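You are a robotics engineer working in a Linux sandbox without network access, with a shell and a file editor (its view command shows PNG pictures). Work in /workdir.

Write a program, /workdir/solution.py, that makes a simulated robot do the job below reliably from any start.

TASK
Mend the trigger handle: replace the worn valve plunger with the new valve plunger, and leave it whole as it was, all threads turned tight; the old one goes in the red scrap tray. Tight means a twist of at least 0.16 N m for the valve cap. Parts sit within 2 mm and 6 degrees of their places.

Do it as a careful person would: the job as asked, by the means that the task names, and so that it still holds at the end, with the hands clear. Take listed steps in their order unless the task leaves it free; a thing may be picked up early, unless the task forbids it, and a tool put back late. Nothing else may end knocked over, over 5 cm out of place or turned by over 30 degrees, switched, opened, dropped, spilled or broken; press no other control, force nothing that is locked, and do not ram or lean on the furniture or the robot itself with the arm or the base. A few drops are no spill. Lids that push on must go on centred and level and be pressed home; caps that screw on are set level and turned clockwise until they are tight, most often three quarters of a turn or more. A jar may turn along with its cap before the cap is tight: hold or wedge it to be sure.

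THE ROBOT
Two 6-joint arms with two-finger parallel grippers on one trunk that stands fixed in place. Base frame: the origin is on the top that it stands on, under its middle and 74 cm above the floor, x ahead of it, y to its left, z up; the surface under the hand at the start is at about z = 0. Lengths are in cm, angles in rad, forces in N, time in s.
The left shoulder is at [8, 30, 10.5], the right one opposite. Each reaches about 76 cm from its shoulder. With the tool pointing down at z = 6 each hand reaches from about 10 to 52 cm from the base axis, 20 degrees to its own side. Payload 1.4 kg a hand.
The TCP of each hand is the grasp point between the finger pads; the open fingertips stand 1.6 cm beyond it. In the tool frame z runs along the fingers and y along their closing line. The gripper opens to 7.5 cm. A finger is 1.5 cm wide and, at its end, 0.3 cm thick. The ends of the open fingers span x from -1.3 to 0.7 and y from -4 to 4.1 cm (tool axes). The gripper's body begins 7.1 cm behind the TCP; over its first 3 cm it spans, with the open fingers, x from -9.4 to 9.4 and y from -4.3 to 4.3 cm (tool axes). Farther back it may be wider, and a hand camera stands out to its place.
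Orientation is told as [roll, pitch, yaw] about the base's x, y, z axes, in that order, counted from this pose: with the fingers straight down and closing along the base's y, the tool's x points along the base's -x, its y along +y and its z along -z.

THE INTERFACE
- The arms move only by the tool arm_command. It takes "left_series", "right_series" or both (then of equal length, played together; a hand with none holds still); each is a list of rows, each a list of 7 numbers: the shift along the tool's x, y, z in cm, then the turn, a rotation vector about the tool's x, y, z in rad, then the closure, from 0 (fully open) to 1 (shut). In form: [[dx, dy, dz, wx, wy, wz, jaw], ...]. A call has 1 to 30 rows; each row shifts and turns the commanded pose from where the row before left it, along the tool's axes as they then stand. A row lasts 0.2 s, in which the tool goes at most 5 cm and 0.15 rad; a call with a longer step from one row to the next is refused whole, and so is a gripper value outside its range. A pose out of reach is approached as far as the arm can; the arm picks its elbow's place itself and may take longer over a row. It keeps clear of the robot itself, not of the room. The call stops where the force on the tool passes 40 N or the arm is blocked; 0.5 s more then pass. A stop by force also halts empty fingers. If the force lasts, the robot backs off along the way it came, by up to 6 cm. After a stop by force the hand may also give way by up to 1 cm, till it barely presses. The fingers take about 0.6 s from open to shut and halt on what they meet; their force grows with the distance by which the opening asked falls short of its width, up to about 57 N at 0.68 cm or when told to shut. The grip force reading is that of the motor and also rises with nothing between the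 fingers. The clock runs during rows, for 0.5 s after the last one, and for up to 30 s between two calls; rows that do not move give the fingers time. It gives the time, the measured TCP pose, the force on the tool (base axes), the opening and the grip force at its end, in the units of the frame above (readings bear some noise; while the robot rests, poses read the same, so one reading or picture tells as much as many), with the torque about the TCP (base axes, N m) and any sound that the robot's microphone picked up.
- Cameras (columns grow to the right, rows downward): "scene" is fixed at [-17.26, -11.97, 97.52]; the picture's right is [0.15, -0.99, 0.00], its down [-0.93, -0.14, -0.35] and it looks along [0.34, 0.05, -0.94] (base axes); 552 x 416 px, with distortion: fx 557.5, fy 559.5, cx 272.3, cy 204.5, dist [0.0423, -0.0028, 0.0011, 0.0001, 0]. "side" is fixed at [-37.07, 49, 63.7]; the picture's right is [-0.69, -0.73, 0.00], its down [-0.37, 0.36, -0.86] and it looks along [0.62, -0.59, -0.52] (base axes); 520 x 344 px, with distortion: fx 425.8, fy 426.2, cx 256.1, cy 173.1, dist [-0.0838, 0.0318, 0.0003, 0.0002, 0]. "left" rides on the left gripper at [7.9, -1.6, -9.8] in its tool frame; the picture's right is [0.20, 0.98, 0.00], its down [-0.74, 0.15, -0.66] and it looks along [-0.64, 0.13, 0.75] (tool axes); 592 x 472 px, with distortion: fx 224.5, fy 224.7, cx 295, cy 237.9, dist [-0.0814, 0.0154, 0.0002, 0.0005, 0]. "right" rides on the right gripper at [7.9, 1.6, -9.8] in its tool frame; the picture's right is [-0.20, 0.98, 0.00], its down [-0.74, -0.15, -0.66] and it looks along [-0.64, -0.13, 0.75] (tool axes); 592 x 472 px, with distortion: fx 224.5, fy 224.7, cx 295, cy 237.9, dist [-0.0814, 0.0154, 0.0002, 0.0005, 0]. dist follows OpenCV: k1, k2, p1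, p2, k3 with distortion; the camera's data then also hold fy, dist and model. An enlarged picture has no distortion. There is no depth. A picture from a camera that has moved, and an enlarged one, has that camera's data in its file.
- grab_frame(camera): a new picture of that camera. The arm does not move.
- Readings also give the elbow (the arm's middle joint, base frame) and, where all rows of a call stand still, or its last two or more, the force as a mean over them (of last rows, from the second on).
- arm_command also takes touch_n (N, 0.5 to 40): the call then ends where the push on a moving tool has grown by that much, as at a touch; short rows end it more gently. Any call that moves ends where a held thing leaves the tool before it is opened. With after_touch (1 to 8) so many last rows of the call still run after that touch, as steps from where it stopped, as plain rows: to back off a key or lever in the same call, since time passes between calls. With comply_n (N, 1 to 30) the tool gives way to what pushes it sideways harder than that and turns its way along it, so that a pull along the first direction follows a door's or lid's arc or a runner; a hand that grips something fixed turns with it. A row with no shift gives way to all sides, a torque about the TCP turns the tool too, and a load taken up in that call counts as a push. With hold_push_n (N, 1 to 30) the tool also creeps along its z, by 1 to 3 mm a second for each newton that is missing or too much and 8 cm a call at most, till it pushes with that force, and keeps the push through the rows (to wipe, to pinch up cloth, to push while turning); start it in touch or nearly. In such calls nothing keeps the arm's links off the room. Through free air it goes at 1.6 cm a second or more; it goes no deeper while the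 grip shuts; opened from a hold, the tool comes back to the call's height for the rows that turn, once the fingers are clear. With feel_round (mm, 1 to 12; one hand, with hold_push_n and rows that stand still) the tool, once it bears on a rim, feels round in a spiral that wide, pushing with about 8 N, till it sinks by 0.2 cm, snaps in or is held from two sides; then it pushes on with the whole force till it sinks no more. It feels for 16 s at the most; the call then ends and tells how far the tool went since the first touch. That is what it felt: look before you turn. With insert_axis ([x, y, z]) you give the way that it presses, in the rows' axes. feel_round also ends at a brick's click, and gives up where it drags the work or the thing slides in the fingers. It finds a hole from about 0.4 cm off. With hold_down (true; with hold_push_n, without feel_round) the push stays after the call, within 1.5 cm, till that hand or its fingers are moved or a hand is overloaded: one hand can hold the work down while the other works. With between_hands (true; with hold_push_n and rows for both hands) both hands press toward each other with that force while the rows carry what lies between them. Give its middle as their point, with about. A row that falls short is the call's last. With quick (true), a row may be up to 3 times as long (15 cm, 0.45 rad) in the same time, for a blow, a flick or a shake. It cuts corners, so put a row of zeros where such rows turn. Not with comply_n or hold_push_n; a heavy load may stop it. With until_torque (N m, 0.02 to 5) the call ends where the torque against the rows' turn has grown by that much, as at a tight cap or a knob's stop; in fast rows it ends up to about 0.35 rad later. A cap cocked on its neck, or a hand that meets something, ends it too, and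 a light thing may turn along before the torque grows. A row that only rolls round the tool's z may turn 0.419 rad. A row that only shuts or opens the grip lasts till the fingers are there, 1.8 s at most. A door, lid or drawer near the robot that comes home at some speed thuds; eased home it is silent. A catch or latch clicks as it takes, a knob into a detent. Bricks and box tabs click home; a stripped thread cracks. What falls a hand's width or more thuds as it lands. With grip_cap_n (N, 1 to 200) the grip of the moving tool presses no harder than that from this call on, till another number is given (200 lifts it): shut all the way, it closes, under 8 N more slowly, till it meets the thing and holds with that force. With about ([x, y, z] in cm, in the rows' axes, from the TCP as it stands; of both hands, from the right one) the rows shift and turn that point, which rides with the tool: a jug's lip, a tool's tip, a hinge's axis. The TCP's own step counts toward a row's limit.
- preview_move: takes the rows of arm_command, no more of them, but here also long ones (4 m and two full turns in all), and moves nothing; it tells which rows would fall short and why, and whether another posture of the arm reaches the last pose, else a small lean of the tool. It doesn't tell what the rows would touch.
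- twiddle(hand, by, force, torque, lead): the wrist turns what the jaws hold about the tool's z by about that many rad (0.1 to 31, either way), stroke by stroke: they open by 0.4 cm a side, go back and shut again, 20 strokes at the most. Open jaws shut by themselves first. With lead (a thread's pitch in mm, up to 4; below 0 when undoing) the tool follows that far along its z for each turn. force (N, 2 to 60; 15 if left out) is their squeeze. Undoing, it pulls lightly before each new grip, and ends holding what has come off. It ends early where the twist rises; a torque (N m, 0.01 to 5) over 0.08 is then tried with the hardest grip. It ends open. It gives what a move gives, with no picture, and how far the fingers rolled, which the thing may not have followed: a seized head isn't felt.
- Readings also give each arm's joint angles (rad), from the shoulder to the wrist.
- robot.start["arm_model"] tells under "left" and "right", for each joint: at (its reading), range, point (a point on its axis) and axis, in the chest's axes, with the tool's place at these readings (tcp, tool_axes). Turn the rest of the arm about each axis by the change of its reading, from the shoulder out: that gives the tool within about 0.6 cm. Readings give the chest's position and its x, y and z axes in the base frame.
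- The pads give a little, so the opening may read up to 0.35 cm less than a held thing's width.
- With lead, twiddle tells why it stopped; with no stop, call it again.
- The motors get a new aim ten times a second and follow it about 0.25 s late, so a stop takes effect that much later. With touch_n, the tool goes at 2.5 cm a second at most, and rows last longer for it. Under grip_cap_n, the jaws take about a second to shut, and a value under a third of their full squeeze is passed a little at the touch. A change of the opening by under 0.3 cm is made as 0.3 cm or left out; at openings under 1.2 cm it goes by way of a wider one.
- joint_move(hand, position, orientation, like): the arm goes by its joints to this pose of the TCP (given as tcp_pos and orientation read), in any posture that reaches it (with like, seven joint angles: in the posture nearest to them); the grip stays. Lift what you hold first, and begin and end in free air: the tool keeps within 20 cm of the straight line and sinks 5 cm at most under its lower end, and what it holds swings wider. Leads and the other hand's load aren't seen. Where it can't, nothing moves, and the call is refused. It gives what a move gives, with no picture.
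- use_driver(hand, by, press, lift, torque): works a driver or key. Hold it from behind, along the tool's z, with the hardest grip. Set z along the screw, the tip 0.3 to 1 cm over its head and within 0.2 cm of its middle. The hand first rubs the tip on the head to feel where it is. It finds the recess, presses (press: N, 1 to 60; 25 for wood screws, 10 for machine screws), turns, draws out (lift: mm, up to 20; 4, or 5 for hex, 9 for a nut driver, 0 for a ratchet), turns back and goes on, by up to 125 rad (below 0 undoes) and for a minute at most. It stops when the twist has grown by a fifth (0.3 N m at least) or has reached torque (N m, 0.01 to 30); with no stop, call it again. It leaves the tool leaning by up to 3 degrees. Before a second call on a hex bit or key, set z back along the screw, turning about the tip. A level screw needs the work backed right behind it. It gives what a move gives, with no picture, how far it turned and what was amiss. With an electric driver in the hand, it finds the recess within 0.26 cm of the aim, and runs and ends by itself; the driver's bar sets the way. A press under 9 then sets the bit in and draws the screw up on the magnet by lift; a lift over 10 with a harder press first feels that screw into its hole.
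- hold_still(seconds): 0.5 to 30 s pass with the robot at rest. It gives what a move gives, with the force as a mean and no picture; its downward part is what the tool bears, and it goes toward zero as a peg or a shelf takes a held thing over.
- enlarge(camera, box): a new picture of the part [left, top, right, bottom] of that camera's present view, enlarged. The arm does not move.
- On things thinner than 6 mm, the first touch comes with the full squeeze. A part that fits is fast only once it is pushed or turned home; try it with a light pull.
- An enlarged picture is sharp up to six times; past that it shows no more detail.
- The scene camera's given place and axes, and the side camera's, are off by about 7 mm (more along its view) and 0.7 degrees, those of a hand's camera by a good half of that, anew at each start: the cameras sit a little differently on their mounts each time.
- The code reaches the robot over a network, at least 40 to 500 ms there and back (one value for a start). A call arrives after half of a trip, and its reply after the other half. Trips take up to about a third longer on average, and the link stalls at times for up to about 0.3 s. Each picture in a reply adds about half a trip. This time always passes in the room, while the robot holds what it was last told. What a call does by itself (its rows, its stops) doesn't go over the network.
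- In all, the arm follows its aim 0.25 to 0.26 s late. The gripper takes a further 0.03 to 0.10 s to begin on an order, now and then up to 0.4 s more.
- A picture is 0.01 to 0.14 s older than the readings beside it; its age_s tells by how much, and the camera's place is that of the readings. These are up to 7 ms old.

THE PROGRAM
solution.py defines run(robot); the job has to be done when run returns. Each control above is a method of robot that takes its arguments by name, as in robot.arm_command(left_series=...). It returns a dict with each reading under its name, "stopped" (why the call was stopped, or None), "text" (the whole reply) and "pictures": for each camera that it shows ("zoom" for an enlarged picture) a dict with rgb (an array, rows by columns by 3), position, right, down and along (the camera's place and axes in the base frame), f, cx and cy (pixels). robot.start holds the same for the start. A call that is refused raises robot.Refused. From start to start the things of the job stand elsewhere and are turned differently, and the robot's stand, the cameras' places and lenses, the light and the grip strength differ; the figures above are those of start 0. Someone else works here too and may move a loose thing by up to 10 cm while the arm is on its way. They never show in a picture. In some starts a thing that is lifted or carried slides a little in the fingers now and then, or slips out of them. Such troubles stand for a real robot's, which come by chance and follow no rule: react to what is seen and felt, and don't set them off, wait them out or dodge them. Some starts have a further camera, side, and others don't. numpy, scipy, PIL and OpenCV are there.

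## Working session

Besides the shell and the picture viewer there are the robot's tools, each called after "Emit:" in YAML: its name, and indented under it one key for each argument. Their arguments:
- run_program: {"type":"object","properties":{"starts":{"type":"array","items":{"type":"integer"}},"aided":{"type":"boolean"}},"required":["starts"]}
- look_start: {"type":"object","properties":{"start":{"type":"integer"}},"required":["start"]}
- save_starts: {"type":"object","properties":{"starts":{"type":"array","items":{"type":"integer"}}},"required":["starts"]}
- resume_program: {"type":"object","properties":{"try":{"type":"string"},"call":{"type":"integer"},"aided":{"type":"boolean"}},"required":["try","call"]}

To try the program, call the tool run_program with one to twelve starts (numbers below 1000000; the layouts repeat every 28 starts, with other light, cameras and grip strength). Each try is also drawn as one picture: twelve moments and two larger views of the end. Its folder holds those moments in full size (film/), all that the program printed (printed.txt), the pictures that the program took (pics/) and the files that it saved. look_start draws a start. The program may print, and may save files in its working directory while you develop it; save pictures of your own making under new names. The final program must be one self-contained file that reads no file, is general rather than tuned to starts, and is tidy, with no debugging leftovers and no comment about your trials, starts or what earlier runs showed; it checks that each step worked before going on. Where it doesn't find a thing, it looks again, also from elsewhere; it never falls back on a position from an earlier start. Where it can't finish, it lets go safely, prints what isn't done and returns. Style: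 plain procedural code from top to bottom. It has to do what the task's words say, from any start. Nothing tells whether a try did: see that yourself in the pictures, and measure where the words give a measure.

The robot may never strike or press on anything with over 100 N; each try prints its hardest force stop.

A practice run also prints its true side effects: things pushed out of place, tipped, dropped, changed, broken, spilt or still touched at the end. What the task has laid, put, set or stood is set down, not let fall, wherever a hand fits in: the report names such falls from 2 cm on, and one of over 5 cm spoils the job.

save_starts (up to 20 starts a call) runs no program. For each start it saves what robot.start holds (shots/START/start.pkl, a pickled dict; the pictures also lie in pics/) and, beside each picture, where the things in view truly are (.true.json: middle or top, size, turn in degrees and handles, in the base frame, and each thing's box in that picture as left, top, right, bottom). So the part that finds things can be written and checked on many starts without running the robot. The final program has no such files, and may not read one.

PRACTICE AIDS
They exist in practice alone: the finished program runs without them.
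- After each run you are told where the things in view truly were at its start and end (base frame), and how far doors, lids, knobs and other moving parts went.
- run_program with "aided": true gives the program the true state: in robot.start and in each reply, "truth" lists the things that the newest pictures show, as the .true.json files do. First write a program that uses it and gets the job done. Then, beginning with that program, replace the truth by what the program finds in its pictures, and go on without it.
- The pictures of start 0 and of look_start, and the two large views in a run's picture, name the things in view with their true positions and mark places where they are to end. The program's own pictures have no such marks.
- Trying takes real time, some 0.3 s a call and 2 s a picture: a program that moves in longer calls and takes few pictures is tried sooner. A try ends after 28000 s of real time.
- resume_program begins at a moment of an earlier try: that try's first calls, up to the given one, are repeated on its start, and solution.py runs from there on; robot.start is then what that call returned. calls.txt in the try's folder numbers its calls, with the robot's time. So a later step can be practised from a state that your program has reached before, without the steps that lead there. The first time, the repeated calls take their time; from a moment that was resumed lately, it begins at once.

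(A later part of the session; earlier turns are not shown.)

```bash
cd /workdir && ls && wc -l src/* && cat src/g_parts.py
```

```text
dev
pics
runs
shots
solution.py
src
start0
  285 src/a_base.py
   67 src/b_survey.py
  338 src/c_motion.py
  284 src/d_edges.py
  141 src/e_calib.py
  263 src/f_find.py
  303 src/g_parts.py
  113 src/h_cap.py
  102 src/i_run.py
 1896 total


# ---------------------------------------------------------------- setting down

CARRY = LOW + 0.8       # the height at which a part's foot crosses the bench


def check_hold(job):
    """See how the part sits in the fingers; False if it cannot be made out."""
    arm = job.arm
    for spread in ([0.2, 0.07, 0.25, 0.01, 0.035], [0.45, 0.07, 0.5, 0.01, 0.15]):
        fit = see_part(job, arm.held, tool_now(arm) @ arm.hold, spread)
        if fit and fit.share > 0.5:
            arm.hold = inverse(tool_now(arm)) @ fit.pose
            return True
    return False


def lower(job, tool, start, end, pace=0.3):
    """Feel the way down from one height over a pose to another; tells the height at which the tool rests."""
    for height in np.linspace(start, end, 2 + int((start - end) / pace))[1:]:
        straight(job, over(job.arm, tool, height), free=False)
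        left = tool_now(job.arm)[2, 3] - tool[2, 3]
        if left - height > 0.4:
            break
    return left


def let_go(job, lift):
    """Open the fingers without a jerk, and rise."""
    arm = job.arm
    relax(job)
    width, arm.held = arm.gap, None
    set_jaw(job, width + 2)
    rise(job, carry(tool_now(arm), [0, 0, 1.6])[2] + lift)


def crowded(job, spot):
    """Whether the hand's camera shows anything but the bench round a spot."""
    view = look(job)
    view.robot = cv2.erode(view.robot, np.ones((21, 21)))
    keep(job, [view])
    row, column, seen = laid_flat(view, 0)
    near = seen & (np.linalg.norm(BENCH - spot, axis=-1) < 3)
    return (colour_maps(view)[row, column, GREEN][near] < 0.2).sum() * CELL ** 2 > 1.0


def parking_places(job, hold, bare=None):
    """Poses on the bare bench at which a part in this hold can be set down, the handiest first."""
    tried = []
    for spot in bare_spots(job):
        if len(tried) < 50 and all(np.linalg.norm(spot - other) > 3.5 for other in tried):
            tried.append(spot)
            ways = stances(job, hold, spot, CARRY, [job.arm.held], bare)
            if ways and ways[0][0] < (0.3 if bare is None else 1.5) + 0.1 * len(tried):
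                yield ways[0][1]


def park(job, name, rest=None, places=None):
    """Set the held part down on a bare place of the bench, and see that it is there.

    For a part that does not hang upright, rest is the pose in the tool frame that is to come onto one of the places.
    """
    arm = job.arm
    for pose in places or parking_places(job, arm.hold):
        if not get_over(job, pose @ inverse(arm.hold if rest is None else rest), CARRY) or crowded(job, pose[:3, 3]):
            continue
        if rest is None:
            check_hold(job)
        tool = pose @ inverse(arm.hold if rest is None else rest)
        straight(job, over(arm, tool, 0.8))
        settle(job, over(arm, tool, 0.8), 0.15, 2)
        lower(job, tool, 0.8, -0.9)
        job.places[name] = frame((tool_now(arm) @ arm.hold)[:3, 3])
        let_go(job, CARRY)
        if rest is not None or not stands(job, name):
            find(job, name)
        return True
    raise Unfinished(f"there is no bare place for the {name}")


def tray_stance(job):
    """A tool pose that has the held part's foot on the tray's floor; it leans only as the arm needs for room."""
    arm, tray, options = job.arm, job.places["tray"], []
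    bare = bare_map(job, tray[:3, 3], 9.5)
    for lean in np.arange(6) * 0.15:
        spots = carry(tray, lattice([-3, 0, 3], [-1.5, 0, 1.5], [0.4 + 0.7 * lean]))
        for spot, (aside, roll) in product(spots, lattice([0, -0.4, 0.4, -0.8, 0.8], [0, -0.4, 0.4])):
            axes = turn([0, 0, bearing(arm, spot) + aside]) @ turn([0, -lean, 0]) @ turn([0, 0, roll])
            tool = frame(spot, axes) @ inverse(arm.hold)
            low = reach(arm, tool)
            high = None if low is None else leaned(arm, raised(tool, CARRY), low)
            if high is not None:
                cost, room = crowding(job, [low, high], -0.3, gap=arm.gap + 2, bare=bare)
                awkward = 3 * lean + 0.1 * (np.linalg.norm(spot - tray[:3, 3]) + aside ** 2 + roll ** 2)
                options.append((cost.sum() + 10 * max(-room.min(), 0) + awkward, tool))
        if any(cost < 3 * lean + 1.5 for cost, _ in options):
            break
    if not options:
        raise Unfinished("the scrap tray is out of the hand's reach")
    return min(options, key=lambda option: option[0])[1]


def scrap(job, name):
    """Set the held part down in the tray; False if it is not to be seen there afterwards."""
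    arm = job.arm
    for _ in range(4):
        tool = tray_stance(job)
        hover(job, tool, CARRY)
        find_tray(job)
        foot = carry(inverse(job.places["tray"]) @ tool @ arm.hold, [0, 0, 0])
        if (np.abs(foot[:2]) < [4, 2.3]).all():
            straight(job, raised(tool, 1.2))
            lower(job, tool, 1.2, -1.5, 0.4)
            let_go(job, CARRY)
            return in_tray(job)
    raise Unfinished(f"the scrap tray did not stay in its place for the {name}")


def lift_of(job, name):
    """How far a part has to rise from its seat to be clear of what stays in the valve."""
    below = [PARTS[other].seat + PARTS[other].height for other in job.stack if other != name]
    return max([NECK + 0.3] + below) + 0.7 - PARTS[name].seat


def valve_stances(job, name, hold):
    return stances(job, hold, job.valve + PARTS[name].seat * UP, lift_of(job, name), ["valve", name])


def stir(job, tool, height):
    """Slide the held part round on what it has met, bearing lightly, till it sinks; tells the tool's height."""
    middle = over(job.arm, tool, height - 0.45)
    for radius in (0.15, 0.3):
        circle = [frame(shift) @ middle for shift in radius * spokes_at(np.arange(9) * np.pi / 4)]
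        postures = [leaned(job.arm, pose, job.arm.angles) for pose in [*circle, middle]]
        follow(job, [posture for posture in postures if posture is not None], free=False)
        left = lower(job, tool, height - 0.45, height - 0.7)
        if left < height - 0.4:
            break
    return left


def insert(job, name):
    """Lower the held part into its seat in the valve; where it will not go in, park it to be gripped anew."""
    arm, lift = job.arm, lift_of(job, name)
    for attempt in range(4):
        ways = valve_stances(job, name, arm.hold)
        ways = [pose for cost, pose in ways if cost < ways[0][0] + 0.3]
        if not ways:
            break
        pose = ways[5 * attempt % len(ways)]
        hover(job, pose @ inverse(arm.hold), lift)
        check_hold(job)
        tool = pose @ inverse(arm.hold)
        straight(job, over(arm, tool, lift - 0.4))
        if settle(job, over(arm, tool, lift - 0.4), 0.05) > 0.5:
            continue
        height = lower(job, tool, lift - 0.4, -0.4)
        for _ in range(2):
            if height > 0.35:
                sunk = stir(job, tool, height)
                if sunk > height - 0.4:
                    break
                height = lower(job, tool, sunk, -0.4)
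        if height < PARTS[name].leeway:
            job.stack.append(name)
            let_go(job, lift)
            return True
        straight(job, over(arm, tool, lift))
    park(job, name)
    return False


# ---------------------------------------------------------------- picking up

TURN_UP = 1.4       # a lying part that is turned up so far and set down finds its foot by itself


def choose_grip(job, name):
    """The part's pose and its hold in the hand that leave the arm the most room, there and at the valve."""
    options = []
    for lean in (0, 0.15, -0.15, 0.3, -0.3, 0.45, 0.6):
        hold = hold_of(name, lean)
        at_valve = valve_stances(job, name, hold)
        here = at_valve if name in job.stack else stances(job, hold, job.places[name][:3, 3], CARRY, [name])
        if here:
            options.append((here[0][0] + (at_valve[0][0] if at_valve else 20) + 4 * abs(lean), here[0][1], hold))
            if options[-1][0] < 0.6:
                break
    if not options:
        raise Unfinished(f"the {name} is out of the hand's reach")
    return min(options, key=lambda option: option[0])[1:]


def close_on(job, name, pose, lift):
    """Shut the fingers on a part that is at a pose, and lift it; False if they did not get it."""
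    arm, part = job.arm, PARTS[name]
    set_jaw(job, 0, part.force)
    if abs(arm.gap - part.width) < 0.3:
        arm.held, arm.hold = name, inverse(tool_now(arm)) @ pose
        arm.hold[1, 3] = 0
        job.places.pop(name, None)
        job.stack = [other for other in job.stack if other != name]
    else:
        set_jaw(job, part.width + 2.2)
    straight(job, raised(tool_now(arm), lift), 0.4)
    return arm.held == name


def take_from_valve(job, name):
    """Draw a part out of the valve; False if the fingers do not find it there."""
    arm, lift = job.arm, lift_of(job, name)
    set_jaw(job, PARTS[name].width + 2.2)
    for _ in range(2):
        pose, hold = choose_grip(job, name)
        tool = pose @ inverse(hold)
        hover(job, tool, lift)
        straight(job, tool)
        settle(job, tool)
        if close_on(job, name, pose, lift):
            rise(job, pose[2, 3] + lift + (0 if check_hold(job) else 1))
            return True
    return False


def fallen_grips(job, name, lying):
    """Ways to grip a part that lies at a pose, the best first; the fingers square up one that they take askew.

    Leaning fingers can turn it up; where they have no room, it can only be laid elsewhere. A grip has the tool's
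    pose and, in its frame, the part's pose (hold) and the pose that is to come onto the bench (rest).
    """
    arm, part, grips = job.arm, PARTS[name], []
    bare = bare_map(job, carry(lying, part.height / 2 * UP), 4)
    x, y, _ = carry(lying, part.grip * UP)
    ways = np.vstack([lattice([-0.55, -0.45, -0.35], [0], [np.pi]), lattice([0.6, 0.7, 0.8], [0], [0]),
                      lattice([0, 0.25], [0, -0.45, 0.45], [0, np.pi])])
    for lean, skew, about_face in ways:
        pose = flat(x, y, skew) @ flat(-x, -y, 0) @ lying
        to_foot = np.arctan2(-pose[1, 2], -pose[0, 2])
        height = max(part.radius, 0.6 * np.cos(lean) + 0.85 * abs(np.sin(lean)))
        tool, stands = gripping([x, y, height], to_foot + about_face, lean), abs(lean) > 0.3
        low = reach(arm, tool)
        high = None if low is None else leaned(arm, raised(tool, CARRY), low)
        if high is not None:
            cost, room = crowding(job, [low, high], -0.5, [name], part.width + 2.4, bare if stands else None)
            rest = hold_of(name, lean - np.sign(lean) * TURN_UP) if stands else inverse(tool) @ flat(x, y, to_foot)
            if room.min() > 0.3:
                grips.append(SimpleNamespace(tool=tool, hold=inverse(tool) @ pose, rest=rest, stands=stands,
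                                             cost=cost.sum() + (-abs(lean) if stands else 10 + lean + 3 * abs(skew))))
    return sorted(grips, key=lambda grip: grip.cost)


def plan_standing(job, name):
    """A grip on a lying part, and places where it will then stand, or lie so that it can be turned up."""
    bare = bare_map(job)
    for grip in fallen_grips(job, name, job.places[name])[:8]:
        places = (place for place in parking_places(job, grip.rest, bare) if grip.stands
                  or any(later.stands for later in fallen_grips(job, name, place @ inverse(grip.rest) @ grip.hold)))
        places = list(islice(places, 3))
        if places:
            return grip, places
    raise Unfinished(f"the {name} has fallen where the hand cannot pick it up")


def stand_up(job, name):
    """Pick a lying part up, with the fingertips just off the bench, and set it down again."""
    grip, places = plan_standing(job, name)
    hover(job, grip.tool, CARRY)
    straight(job, raised(grip.tool, 1))
    settle(job, raised(grip.tool, 1), 0.15, 3)
    straight(job, raised(grip.tool, lower(job, grip.tool, 1, -0.9) + 0.15), free=False)
    if close_on(job, name, tool_now(job.arm) @ grip.hold, CARRY):
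        park(job, name, grip.rest, places)
    else:
        find(job, name)


def come_down_to(job, name, looking):
    """Bring the open fingers round a standing part; its pose, or None if a look on the way shows it elsewhere."""
    pose, hold = choose_grip(job, name)
    hover(job, pose @ inverse(hold), CARRY)
    for height in (1.2, 0):
        if looking and not (stands(job, name) and np.linalg.norm((job.places[name] - pose)[:3, 3]) < 0.5 + height):
            return None
        pose[:3, 3] = job.places[name][:3, 3]
        straight(job, raised(pose @ inverse(hold), height))
    return pose if settle(job, pose @ inverse(hold), 0.08) < 0.4 else None


def take_from_bench(job, name):
    """Pick a part up by its top. Every third try goes by the view from above alone, as glare can spoil close ones."""
    for attempt in range(9):
        set_jaw(job, PARTS[name].width + 2.4)
        if lies(job, name):
            stand_up(job, name)
            continue
        pose = come_down_to(job, name, looking=attempt % 3 < 2)
        if pose is not None and close_on(job, name, pose, CARRY):
            check_hold(job)
            return
        rise(job, CARRY)
        find(job, name)
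    raise Unfinished(f"the {name} could not be picked up")
```

```bash
cd /workdir && cat src/i_run.py && cat dev/tr.sh && cat dev/build.sh && cat dev/sub.py
```

```text
# ---------------------------------------------------------------- the job

def make_job(robot):
    start = robot.start
    return SimpleNamespace(robot=robot, arm=make_arm(start, "right"), other=make_arm(start, "left"), places={},
                           stack=["worn plunger", "spring", "cap"], shift=np.eye(4), views=[], bare=False,
                           cameras=[name for name in ("scene", "side") if name in start["pictures"]])


def get_ready(job):
    survey(job)
    calibrate(job)
    search(job, "new plunger")
    if "tray" not in job.places:
        find_tray(job)


def pick_up(job, name, lost):
    """Take a part from the valve or the bench; one that was lost from sight is looked for first."""
    if name in job.stack:
        if unscrew(job) if name == "cap" else take_from_valve(job, name):
            return
        job.stack.remove(name)
        lost = True
    if lost:
        find(job, name)
    take_from_bench(job, name)


def after_slip(job, name):
    """Take the empty fingers clear. A part that fell near the valve is first felt for in it."""
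    spot = tool_now(job.arm)[:3, 3] * [1, 1, 0]
    near_valve = np.linalg.norm(spot - job.valve) < 10
    if near_valve and name not in job.stack:
        job.stack.append(name)
    if not near_valve:
        job.places[name] = frame(spot)
    set_jaw(job, PARTS[name].width + 2.2)
    rise(job, valve_top(job) + 1 if near_valve else CARRY)


def move(job, name, put_down):
    """Pick a part up and put it down as told, again and again till that has worked."""
    for attempt in range(6):
        try:
            pick_up(job, name, lost=attempt > 0)
            if put_down(job, name):
                return
        except Slipped as trouble:
            print(f"Picking up again: {trouble}.")
            after_slip(job, name)
            if put_down is scrap and name not in job.stack and in_tray(job):
                del job.places[name]
                return
    raise Unfinished(f"the {name} could not be brought to its place")


def close_valve(job):
    """Set the cap on and screw it tight; one that jams early or does not take is set on anew."""
    for _ in range(3):
        move(job, "cap", insert)
        if screw_down(job):
            return
    raise Unfinished("the cap did not go down its thread")


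def withdraw(job):
    """Set down whatever is still held, and take the open hand clear."""
    arm = job.arm
    try:
        if arm.held:
            park(job, arm.held)
    except Unfinished:
        if arm.held:
            lower(job, tool_now(arm), 0, -tool_now(arm)[2, 3])
    arm.held = None
    set_jaw(job, max(arm.gap, 5))
    rise(job, 14)


def run(robot):
    job = make_job(robot)
    steps = [("find the handle, the new plunger and the tray", get_ready),
             ("take the cap off", move, "cap", park),
             ("take the spring out", move, "spring", park),
             ("put the worn plunger in the scrap tray", move, "worn plunger", scrap),
             ("put the new plunger in", move, "new plunger", insert),
             ("put the spring back", move, "spring", insert),
             ("screw the cap on tight", close_valve)]
    try:
        while steps:
            _, step, *details = steps[0]
            step(job, *details)
            del steps[0]
    except (Unfinished, robot.Refused) as trouble:
        print(f"Stopped: {trouble}. Not done: {'; '.join(step[0] for step in steps)}.")
    try:
        withdraw(job)
    except (Unfinished, robot.Refused) as trouble:
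        print(f"The hand could not be taken clear: {trouble}.")
#!/bin/bash
# brief trace: run from to
grep -v "roll_round\|twist_now\|settle\|travel  -> True\|stands .* True\|sight .* True" runs/$1/trace.txt | awk -v a=${2:-0} -v b=${3:-9999} '{match($0,/c[0-9]+/);c=substr($0,RSTART+1,RLENGTH-1)+0; if(c>=a&&c<=b) print}' | sed 's/slack \[[^]]*\]//; s/  */ /g' | cut -c1-${4:-120}
#!/bin/bash
cd /workdir
if [ -z "$1" ]; then cat src/*.py > solution.py; else cat src/*.py dev/harness.py "$@" > solution.py; fi
python -c "compile(open('solution.py').read(),'s','exec')"
def sub(f,a,b):
    f=f if '/' in f else __import__('glob').glob(f'/workdir/src/{f}*.py')[0]
    s=open(f).read();assert s.count(a)==1,(f,s.count(a),a);open(f,'w').write(s.replace(a,b))
def swap(f,name,new):
    """replace a top-level function"""
    import re
    f=f if '/' in f else __import__('glob').glob(f'/workdir/src/{f}*.py')[0]
    s=open(f).read();m=re.search(rf'^def {name}\(.*?(?=^\S|\Z)',s.replace('\n\n\n','\n\n\n'),re.S|re.M)
    i=s.index(f'def {name}(');m=re.search(r'\n\n\n(?=\S)',s[i:]);j=i+m.start()+1 if m else len(s)
    open(f,'w').write(s[:i]+new.strip('\n')+'\n'+s[j:] if new.strip() else s[:i]+s[j+2:])
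```

```bash
cd /workdir && cat src/c_motion.py
```

```text
# ---------------------------------------------------------------- keeping clear

LOW = 4.5           # things on the bench that are not looked for are no higher than this
LEAST_BEND = 0.75   # with a straighter elbow, friction reads as a great force on the tool
CLAMPS = -13.86, 6.23       # where the handle's two clamps stand along its x

CELL = 0.25
BENCH = np.stack(np.meshgrid(np.arange(-10, 76, CELL), np.arange(-76, 76, CELL), 0, indexing="ij"), -1)[:, :, 0]


def box(pose, low, high):
    low, high = np.array(low, float), np.array(high, float)
    return inverse(pose @ frame((low + high) / 2)), (high - low) / 2


def valve_top(job):
    return max([NECK] + [PARTS[name].seat + PARTS[name].height for name in job.stack])


def obstacles(job):
    """For each thing: how far to keep off it, and boxes that cover it."""
    foot = [box(flat(0, 0, yaw), [-5, -2.2, 0], [5, 2.2, 4.2]) for yaw in (0, 1.05, 2.1)]
    found = {"foot": (1.5, foot), "post": (5, [box(np.eye(4), [-3, -3, 0], [3, 3, 11]),
                                               box(frame(11 * UP, turn([0, -0.35, 0])), [-2, -2, 0], [2, 2, 80])])}
    for name, pose in job.places.items():
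        if name == "handle":
            found[name] = 1.5, [box(pose, [-17.9, -3, 0], [12.2, 3, 1]), box(pose, [-17.3, -1.6, 0], [13.2, 1.6, 6.1]),
                                *(box(pose, [x - 0.8, -2.5, 0], [x + 0.8, 2.5, 6.1]) for x in CLAMPS)]
            found["valve"] = 1.5, [box(pose, [-1.4, -1.4, 0], [1.4, 1.4, valve_top(job)])]
        elif name == "leaflet":
            face = pose @ frame([0, -9.65, 0], turn([-0.518, 0, 0]))
            found[name] = 5, [box(face, [-21, 0, 0], [21, 0.6, 30]), box(pose, [-21, -9.65, 0], [21, 9.65, 0.6]),
                              box(pose, [-10, -1, 0], [10, 9, 15])]
        elif name == "tray":
            found[name] = 1.5, [box(pose, [x - a, y - b, 0], [x + a, y + b, 3]) for x, y, a, b in
                                ((-6.8, 0, 0.2, 5), (6.8, 0, 0.2, 5), (0, -4.8, 7, 0.2), (0, 4.8, 7, 0.2))]
        else:
            radius, height = PARTS[name].radius, PARTS[name].height
            found[name] = 2.5, [box(pose, [-radius, -radius, 0], [radius, radius, height])]
    return found


def box_distance(boxes, points):
    gaps = np.array([np.abs(carry(into, points)) - half for into, half in boxes])
    return (np.linalg.norm(np.maximum(gaps, 0), axis=-1) + np.minimum(gaps.max(-1), 0)).min(0)


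def at_cells(grid, points):
    """What a map of the bench holds under these points."""
    index = np.clip((points[..., :2] - BENCH[0, 0, :2]) / CELL + 0.5, 0, np.array(grid.shape) - 1).astype(int)
    return grid[index[..., 0], index[..., 1]]


def crowding(job, postures, floor=LOW, ignore=(), gap=None, bare=None):
    """For each posture: a cost that grows as the arm nears things, and its least distance from them.

    Only the fingers and their load may go below the height of low things, down to the floor. Given a map of the
    bare bench, the whole hand may do so where that is bare.
    """
    arm, other = job.arm, job.other
    centres, radii = arm_spheres(arm, postures, arm.gap if gap is None else gap)
    if arm.held and arm.held in ignore:
        centres, radii = centres[:, :-3], radii[:-3]
    rooms = [(margin, box_distance(boxes, centres) - radii)
             for name, (margin, boxes) in obstacles(job).items() if name not in ignore]
    low = np.arange(len(radii)) >= FINGERS.start if bare is None else at_cells(bare, centres) > radii
    rooms.append((0.5, (centres[..., 2] - radii - np.where(low, floor, LOW))[:, HAND]))
    stand = [box(flat(*arm.true.points[0, :2], 0), [-3.5, -3.5, 0], [3.5, 3.5, 12])]
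    rooms.append((1.5, box_distance(stand, centres[:, HAND]) - radii[HAND]))
    apart = np.linalg.norm(centres[:, HAND, None] - centres[:, None, :UPPER_ARM.stop], axis=-1) - radii[HAND, None]
    rooms += [(1.5, (apart[..., UPPER_ARM] - radii[UPPER_ARM]).min(-1)), (1.2, apart[..., SHOULDER].min(-1) - 5.9)]
    far, far_radii = arm_spheres(other, other.angles, other.gap)
    far, far_radii = far[0, far_radii > 1.5], far_radii[far_radii > 1.5]
    big = radii > 1.5
    rooms.append((8, (np.linalg.norm(centres[:, big, None] - far, axis=-1) - far_radii).min(-1) - radii[big]))
    cost = sum((np.maximum(1 - room / margin, 0) ** 2).sum(1) for margin, room in rooms)
    return cost, np.min([room.min(1) for _, room in rooms], 0)


def bearing(arm, point):
    x, y = point[:2] - arm.true.points[0, :2]
    return np.arctan2(y, x)


def aimed(arm, point, roll=0.0, lean=0.0):
    """The tool at a point, rolled from the arm's own bearing, its fingers leaning outward from straight down."""
    return frame(point, turn([0, 0, bearing(arm, point)]) @ turn([0, -lean, 0]) @ turn([0, 0, roll]) @ DOWN)


def reach(arm, pose, seed=None):
    """The posture that has the tool at the pose, or None where the joints cannot take it."""
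    if seed is None:
        seed = [bearing(arm, pose[:3, 3]) * arm.true.axes[0, 2], 0.3, 1.4, 1.0, 1.57, 0]
    posture, solved = solve(arm.true, pose, seed)
    posture[5] = wrap(posture[5])
    room = np.minimum(posture - arm.limits[:, 0], arm.limits[:, 1] - posture)
    within = (room > [0.05, 0.05, 0.1, 0.03, 0.05, 0.1]).all() and posture[2] > LEAST_BEND
    return posture if solved and within else None


def leaned(arm, pose, seed=None):
    """The posture for a pose, with the tool leaning outward about its load's foot as far as the wrist needs."""
    about = frame(carry(pose, arm.hold[:3, 3] if arm.held else PAD))
    across = turn([0, 0, bearing(arm, pose[:3, 3])]) @ [0, -1, 0]
    for lean in 0.004 * np.arange(17) ** 2:
        posture = reach(arm, about @ frame([0, 0, 0], turn(lean * across)) @ inverse(about) @ pose, seed)
        if posture is not None:
            return posture
    return None


def through(postures, pace=0.06):
    """Evenly spaced postures along the straight legs between the given ones."""
    legs = [np.linspace(a, b, 2 + int(np.abs((b - a) * [1, 1, 1, 0.5, 0.5, 0.5]).max() / pace))[1:]
            for a, b in zip(postures, postures[1:])]
    return np.vstack(legs)


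def way_points(arm, start, goal):
    """Postures that a way may pass: near its ends, and with the arm drawn in at several bearings and rolls."""
    near = [leaned(arm, raised(tool_pose(arm.true, end), lift), end) for end in (start, goal) for lift in (2, 4, 7)]
    near += [end + [swing, 0, 0, 0, 0, 0] for end in (start, goal) for swing in (-0.3, -0.15, 0.15, 0.3)]
    drawn = [reach(arm, aimed(arm, arm.true.points[0] * [1, 1, 0] + [radius, 0, height], 0, lean))
             for radius, height, lean in ((15, 15, 0.1), (20, 20, 0.3), (28, 15, 0.1), (26, 25, 0.5), (36, 20, 0.4))]
    swings = [(start[0] + goal[0]) / 2] + [end[0] + swing for end in (start, goal) for swing in (-0.3, 0, 0.3)]
    return np.array([posture for posture in near if posture is not None]
                    + [[swing, *posture[1:5], roll] for posture in drawn if posture is not None
                       for swing in swings for roll in (start[5], goal[5], -1.4, 0, 1.4)])


def plan(job, goal):
    """The least crowded way from the present posture to the goal, by up to two way points; None if all are blocked."""
    start, blocked = job.arm.angles, 1000
    ends_cost, ends_room = crowding(job, [start, goal])
    least = min(ends_room.min(), 0.5) - 0.7

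    def rate(legs):
        steps = [through(leg) for leg in legs]
        cost, room = np.hstack([crowding(job, np.vstack(steps[i:i + 8])) for i in range(0, len(steps), 8)])
        cost = 0.03 + np.maximum(cost - ends_cost.max(), 0) + blocked * (room < least)
        return np.add.reduceat(cost, np.cumsum([0] + [len(leg) for leg in steps[:-1]]))

    ways = [(rate([[start, goal]])[0], [])]
    if ways[0][0] > 0.03 * len(through([start, goal])) + 0.05:
        points = way_points(job.arm, start, goal)
        out, back = rate([[start, point] for point in points]), rate([[point, goal] for point in points])
        pairs = [(first, last) for first in np.argsort(out)[:16] for last in np.argsort(back)[:16]]
        between = rate([points[[first, last]] for first, last in pairs])
        ways += [(cost, [point]) for cost, point in zip(out + back, points)]
        ways += [(out[first] + cost + back[last], points[[first, last]]) for cost, (first, last) in zip(between, pairs)]
    cost, points = min(ways, key=lambda way: way[0])
    return through([start, *points, goal], 0.1) if cost < blocked else None


# ---------------------------------------------------------------- moving

PLAY = np.array([-0.0026, 0, 0, 0, 0, 0])       # how far a link stays behind its motor, by its last way of turning
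MOST_SLACK = np.array([0.04, 0.11, 0.09, 0.05, 0.04, 0.045])


def tool_now(arm):
    return tool_pose(arm.true, arm.angles + PLAY * arm.heading)


def slack_of(arm):
    """How far each joint's command lies beyond its reading."""
    return solve(arm.read, arm.command, arm.angles)[0] - arm.angles


def note(job, reply):
    arm, before = job.arm, job.arm.angles
    take_readings(arm, reply)
    arm.heading = np.where(np.abs(arm.angles - before) > 0.002, np.sign(arm.angles - before), arm.heading)
    stopped = bool(reply["stopped"]) or "commanded pose is now" in reply["text"]
    if stopped:
        arm.command = arm.tcp
    if arm.held and arm.gap < 0.72 * PARTS[arm.held].width:
        name, arm.held = arm.held, None
        raise Slipped(f"the {name} slipped out of the fingers")
    return not stopped


def send(job, commands, rest=1, **options):
    """Command these joint readings in turn; False where the call was stopped."""
    arm, rows = job.arm, []
    for posture in commands:
        goal = tool_pose(arm.read, np.clip(posture, arm.limits[:, 0] + 0.005, arm.limits[:, 1] - 0.005))
        step = step_of(inverse(arm.command) @ goal)
        for left in range(1 + int(max(np.linalg.norm(step[:3]) / 4, np.linalg.norm(step[3:]) / 0.145)), 0, -1):
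            step = step_of(inverse(arm.command) @ goal) / left
            row = np.r_[np.round(step[:3], 2), np.round(step[3:], 3)]
            arm.command = arm.command @ nudge(row)
            rows.append([*row.tolist(), arm.jaw])
    rows += [[0, 0, 0, 0, 0, 0, arm.jaw]] * rest
    for first in range(0, len(rows), 30):
        if not note(job, job.robot.arm_command(**{arm.hand + "_series": rows[first:first + 30]}, **options)):
            return False
    return True


def learn_slack(job, last_way):
    """A joint that has just run freely rests at one edge of its slack.

    More slack than a joint can have means that the robot has shifted the command; that is then set anew.
    """
    arm, slack = job.arm, slack_of(job.arm)
    if (np.abs(slack) > MOST_SLACK).any():
        note(job, job.robot.joint_move(hand=arm.hand, **arm.reading))
        arm.command = arm.tcp
        return
    for joint in np.flatnonzero(last_way):
        edge = int(last_way[joint] > 0)
        miss = np.clip(slack[joint] - arm.band[edge, joint], -0.02, 0.02)
        arm.band[edge, joint] += 0.7 * miss
        arm.band[1 - edge, joint] -= 0.35 * miss
    middle, half = arm.band.mean(0), np.clip((arm.band[1] - arm.band[0]) / 2, 0.003, 0.035)
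    arm.band = np.array([middle - half, middle + half])


def follow(job, postures, free=True, **options):
    """Run through postures, each command leading its joint by the slack that it has to take up."""
    arm = job.arm
    angles, slack, commands = arm.angles, np.clip(slack_of(arm), *arm.band), []
    for posture in postures:
        change = posture - angles
        slack = np.clip(slack + 8 * change, *arm.band)
        angles = angles + change
        commands.append(angles + slack)
    done = send(job, commands, **options)
    if done and free:
        learn_slack(job, np.sign(change) * (np.abs(change) > 0.006))
    return done


def settle(job, pose, within=0.06, tries=6):
    """Bring the tool to the pose by small corrections of single joints; tells how far off it stays."""
    arm = job.arm
    goal = leaned(arm, pose, arm.angles)
    if goal is None:
        return np.inf
    pose = tool_pose(arm.true, goal)
    for _ in range(tries):
        off = step_of(inverse(pose) @ tool_now(arm))
        if np.linalg.norm(off[:3] * [1, 1, 0.5]) < within and np.linalg.norm(off[3:]) < 0.12 * within:
            break
        before, slack = arm.angles, slack_of(arm)
        error = goal - PLAY * arm.heading - arm.angles
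        moving = np.abs(error) > within * np.array([0.018, 0.022, 0.022, 0.03, 0.03, 0.1])
        ahead = np.where(error > 0, np.maximum(arm.band[1], slack), np.minimum(arm.band[0], slack))
        resting = (slack + arm.band.mean(0)) / 2
        if not send(job, [arm.angles + np.where(moving, error + np.clip(ahead, -0.06, 0.06), resting)]):
            break
        learn_slack(job, np.sign(error) * moving * (np.sign(error) * (arm.angles - before) > 0.001))
    return np.linalg.norm(tool_now(arm)[:3, 3] - pose[:3, 3])


def straight(job, pose, pace=0.6, free=True, **options):
    """Take the tool along a straight line to the pose."""
    arm = job.arm
    start, postures = tool_now(arm), [arm.angles]
    step = step_of(inverse(start) @ pose)
    count = 1 + int(max(np.linalg.norm(step[:3]) / pace, np.linalg.norm(step[3:]) / 0.12))
    for i in range(1, count + 1):
        posture = leaned(arm, start @ nudge(step * i / count), postures[-1])
        if posture is not None:
            postures.append(posture)
    return len(postures) > 1 and follow(job, postures[1:], free, **options)


def rise(job, height):
    """Take the tool straight up till its fingertips, and what it holds, are at a height."""
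    arm = job.arm
    for _ in range(4):
        now = tool_now(arm)
        lowest = min(carry(now, [0, 0, 1.6])[2], (now @ arm.hold)[2, 3] if arm.held else np.inf)
        if lowest > height - 0.5:
            return
        straight(job, raised(now, height - lowest))


def edge_away(job):
    """Take the tool a little way toward where the arm has the most room."""
    arm = job.arm
    near = [leaned(arm, frame(shift) @ tool_now(arm), arm.angles) for shift in lattice([-4, 0, 4], [-4, 0, 4], [0, 2])]
    ways = [through([arm.angles, posture], 0.03) for posture in near if posture is not None]
    if ways:
        follow(job, min(ways, key=lambda way: crowding(job, way)[0].mean()))


def travel(job, goal):
    """Go to a posture through free air, planning anew after a stop; False if there is no way."""
    for _ in range(0 if goal is None else 6):
        rise(job, LOW)
        way = plan(job, goal)
        if way is not None:
            if follow(job, way) or np.abs(job.arm.angles - goal).max() < 0.04:
                return True
        elif crowding(job, job.arm.angles)[0][0] > 0.5:
            edge_away(job)
        else:
            break
    return False


def over(arm, tool, height):
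    """The tool's pose so high over the given one.

    Far out the joints jerk against each other, which would press the cap into the spring, so over a far valve
    the shoulder alone moves the cap.
    """
    lever, posture = np.linalg.norm((tool[:3, 3] - arm.true.points[0])[:2]) - 2, reach(arm, tool)
    if arm.held != "cap" or tool[2, 3] < NECK or lever < 22 or posture is None:
        return raised(tool, height)
    return tool_pose(arm.true, posture - [0, height / lever, 0, 0, 0, 0])


def get_over(job, tool, lift):
    """Go to where the tool stands so high over a pose; False if there is no way."""
    return travel(job, leaned(job.arm, over(job.arm, tool, lift), leaned(job.arm, tool)))


def hover(job, tool, lift):
    if not get_over(job, tool, lift):
        raise Unfinished("the arm found no free way")


def set_jaw(job, gap, force=None):
    """Open the fingers to a gap, or with a force shut them on what lies between."""
    arm = job.arm
    arm.jaw = round(float(np.clip(1 - gap / 7.5, 0, 1)), 3)
    send(job, [], 2, **({"grip_cap_n": force} if force else {}))


def relax(job):
    """Take the push off the joints without moving them."""
    send(job, [job.arm.angles + job.arm.band.mean(0)])
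```

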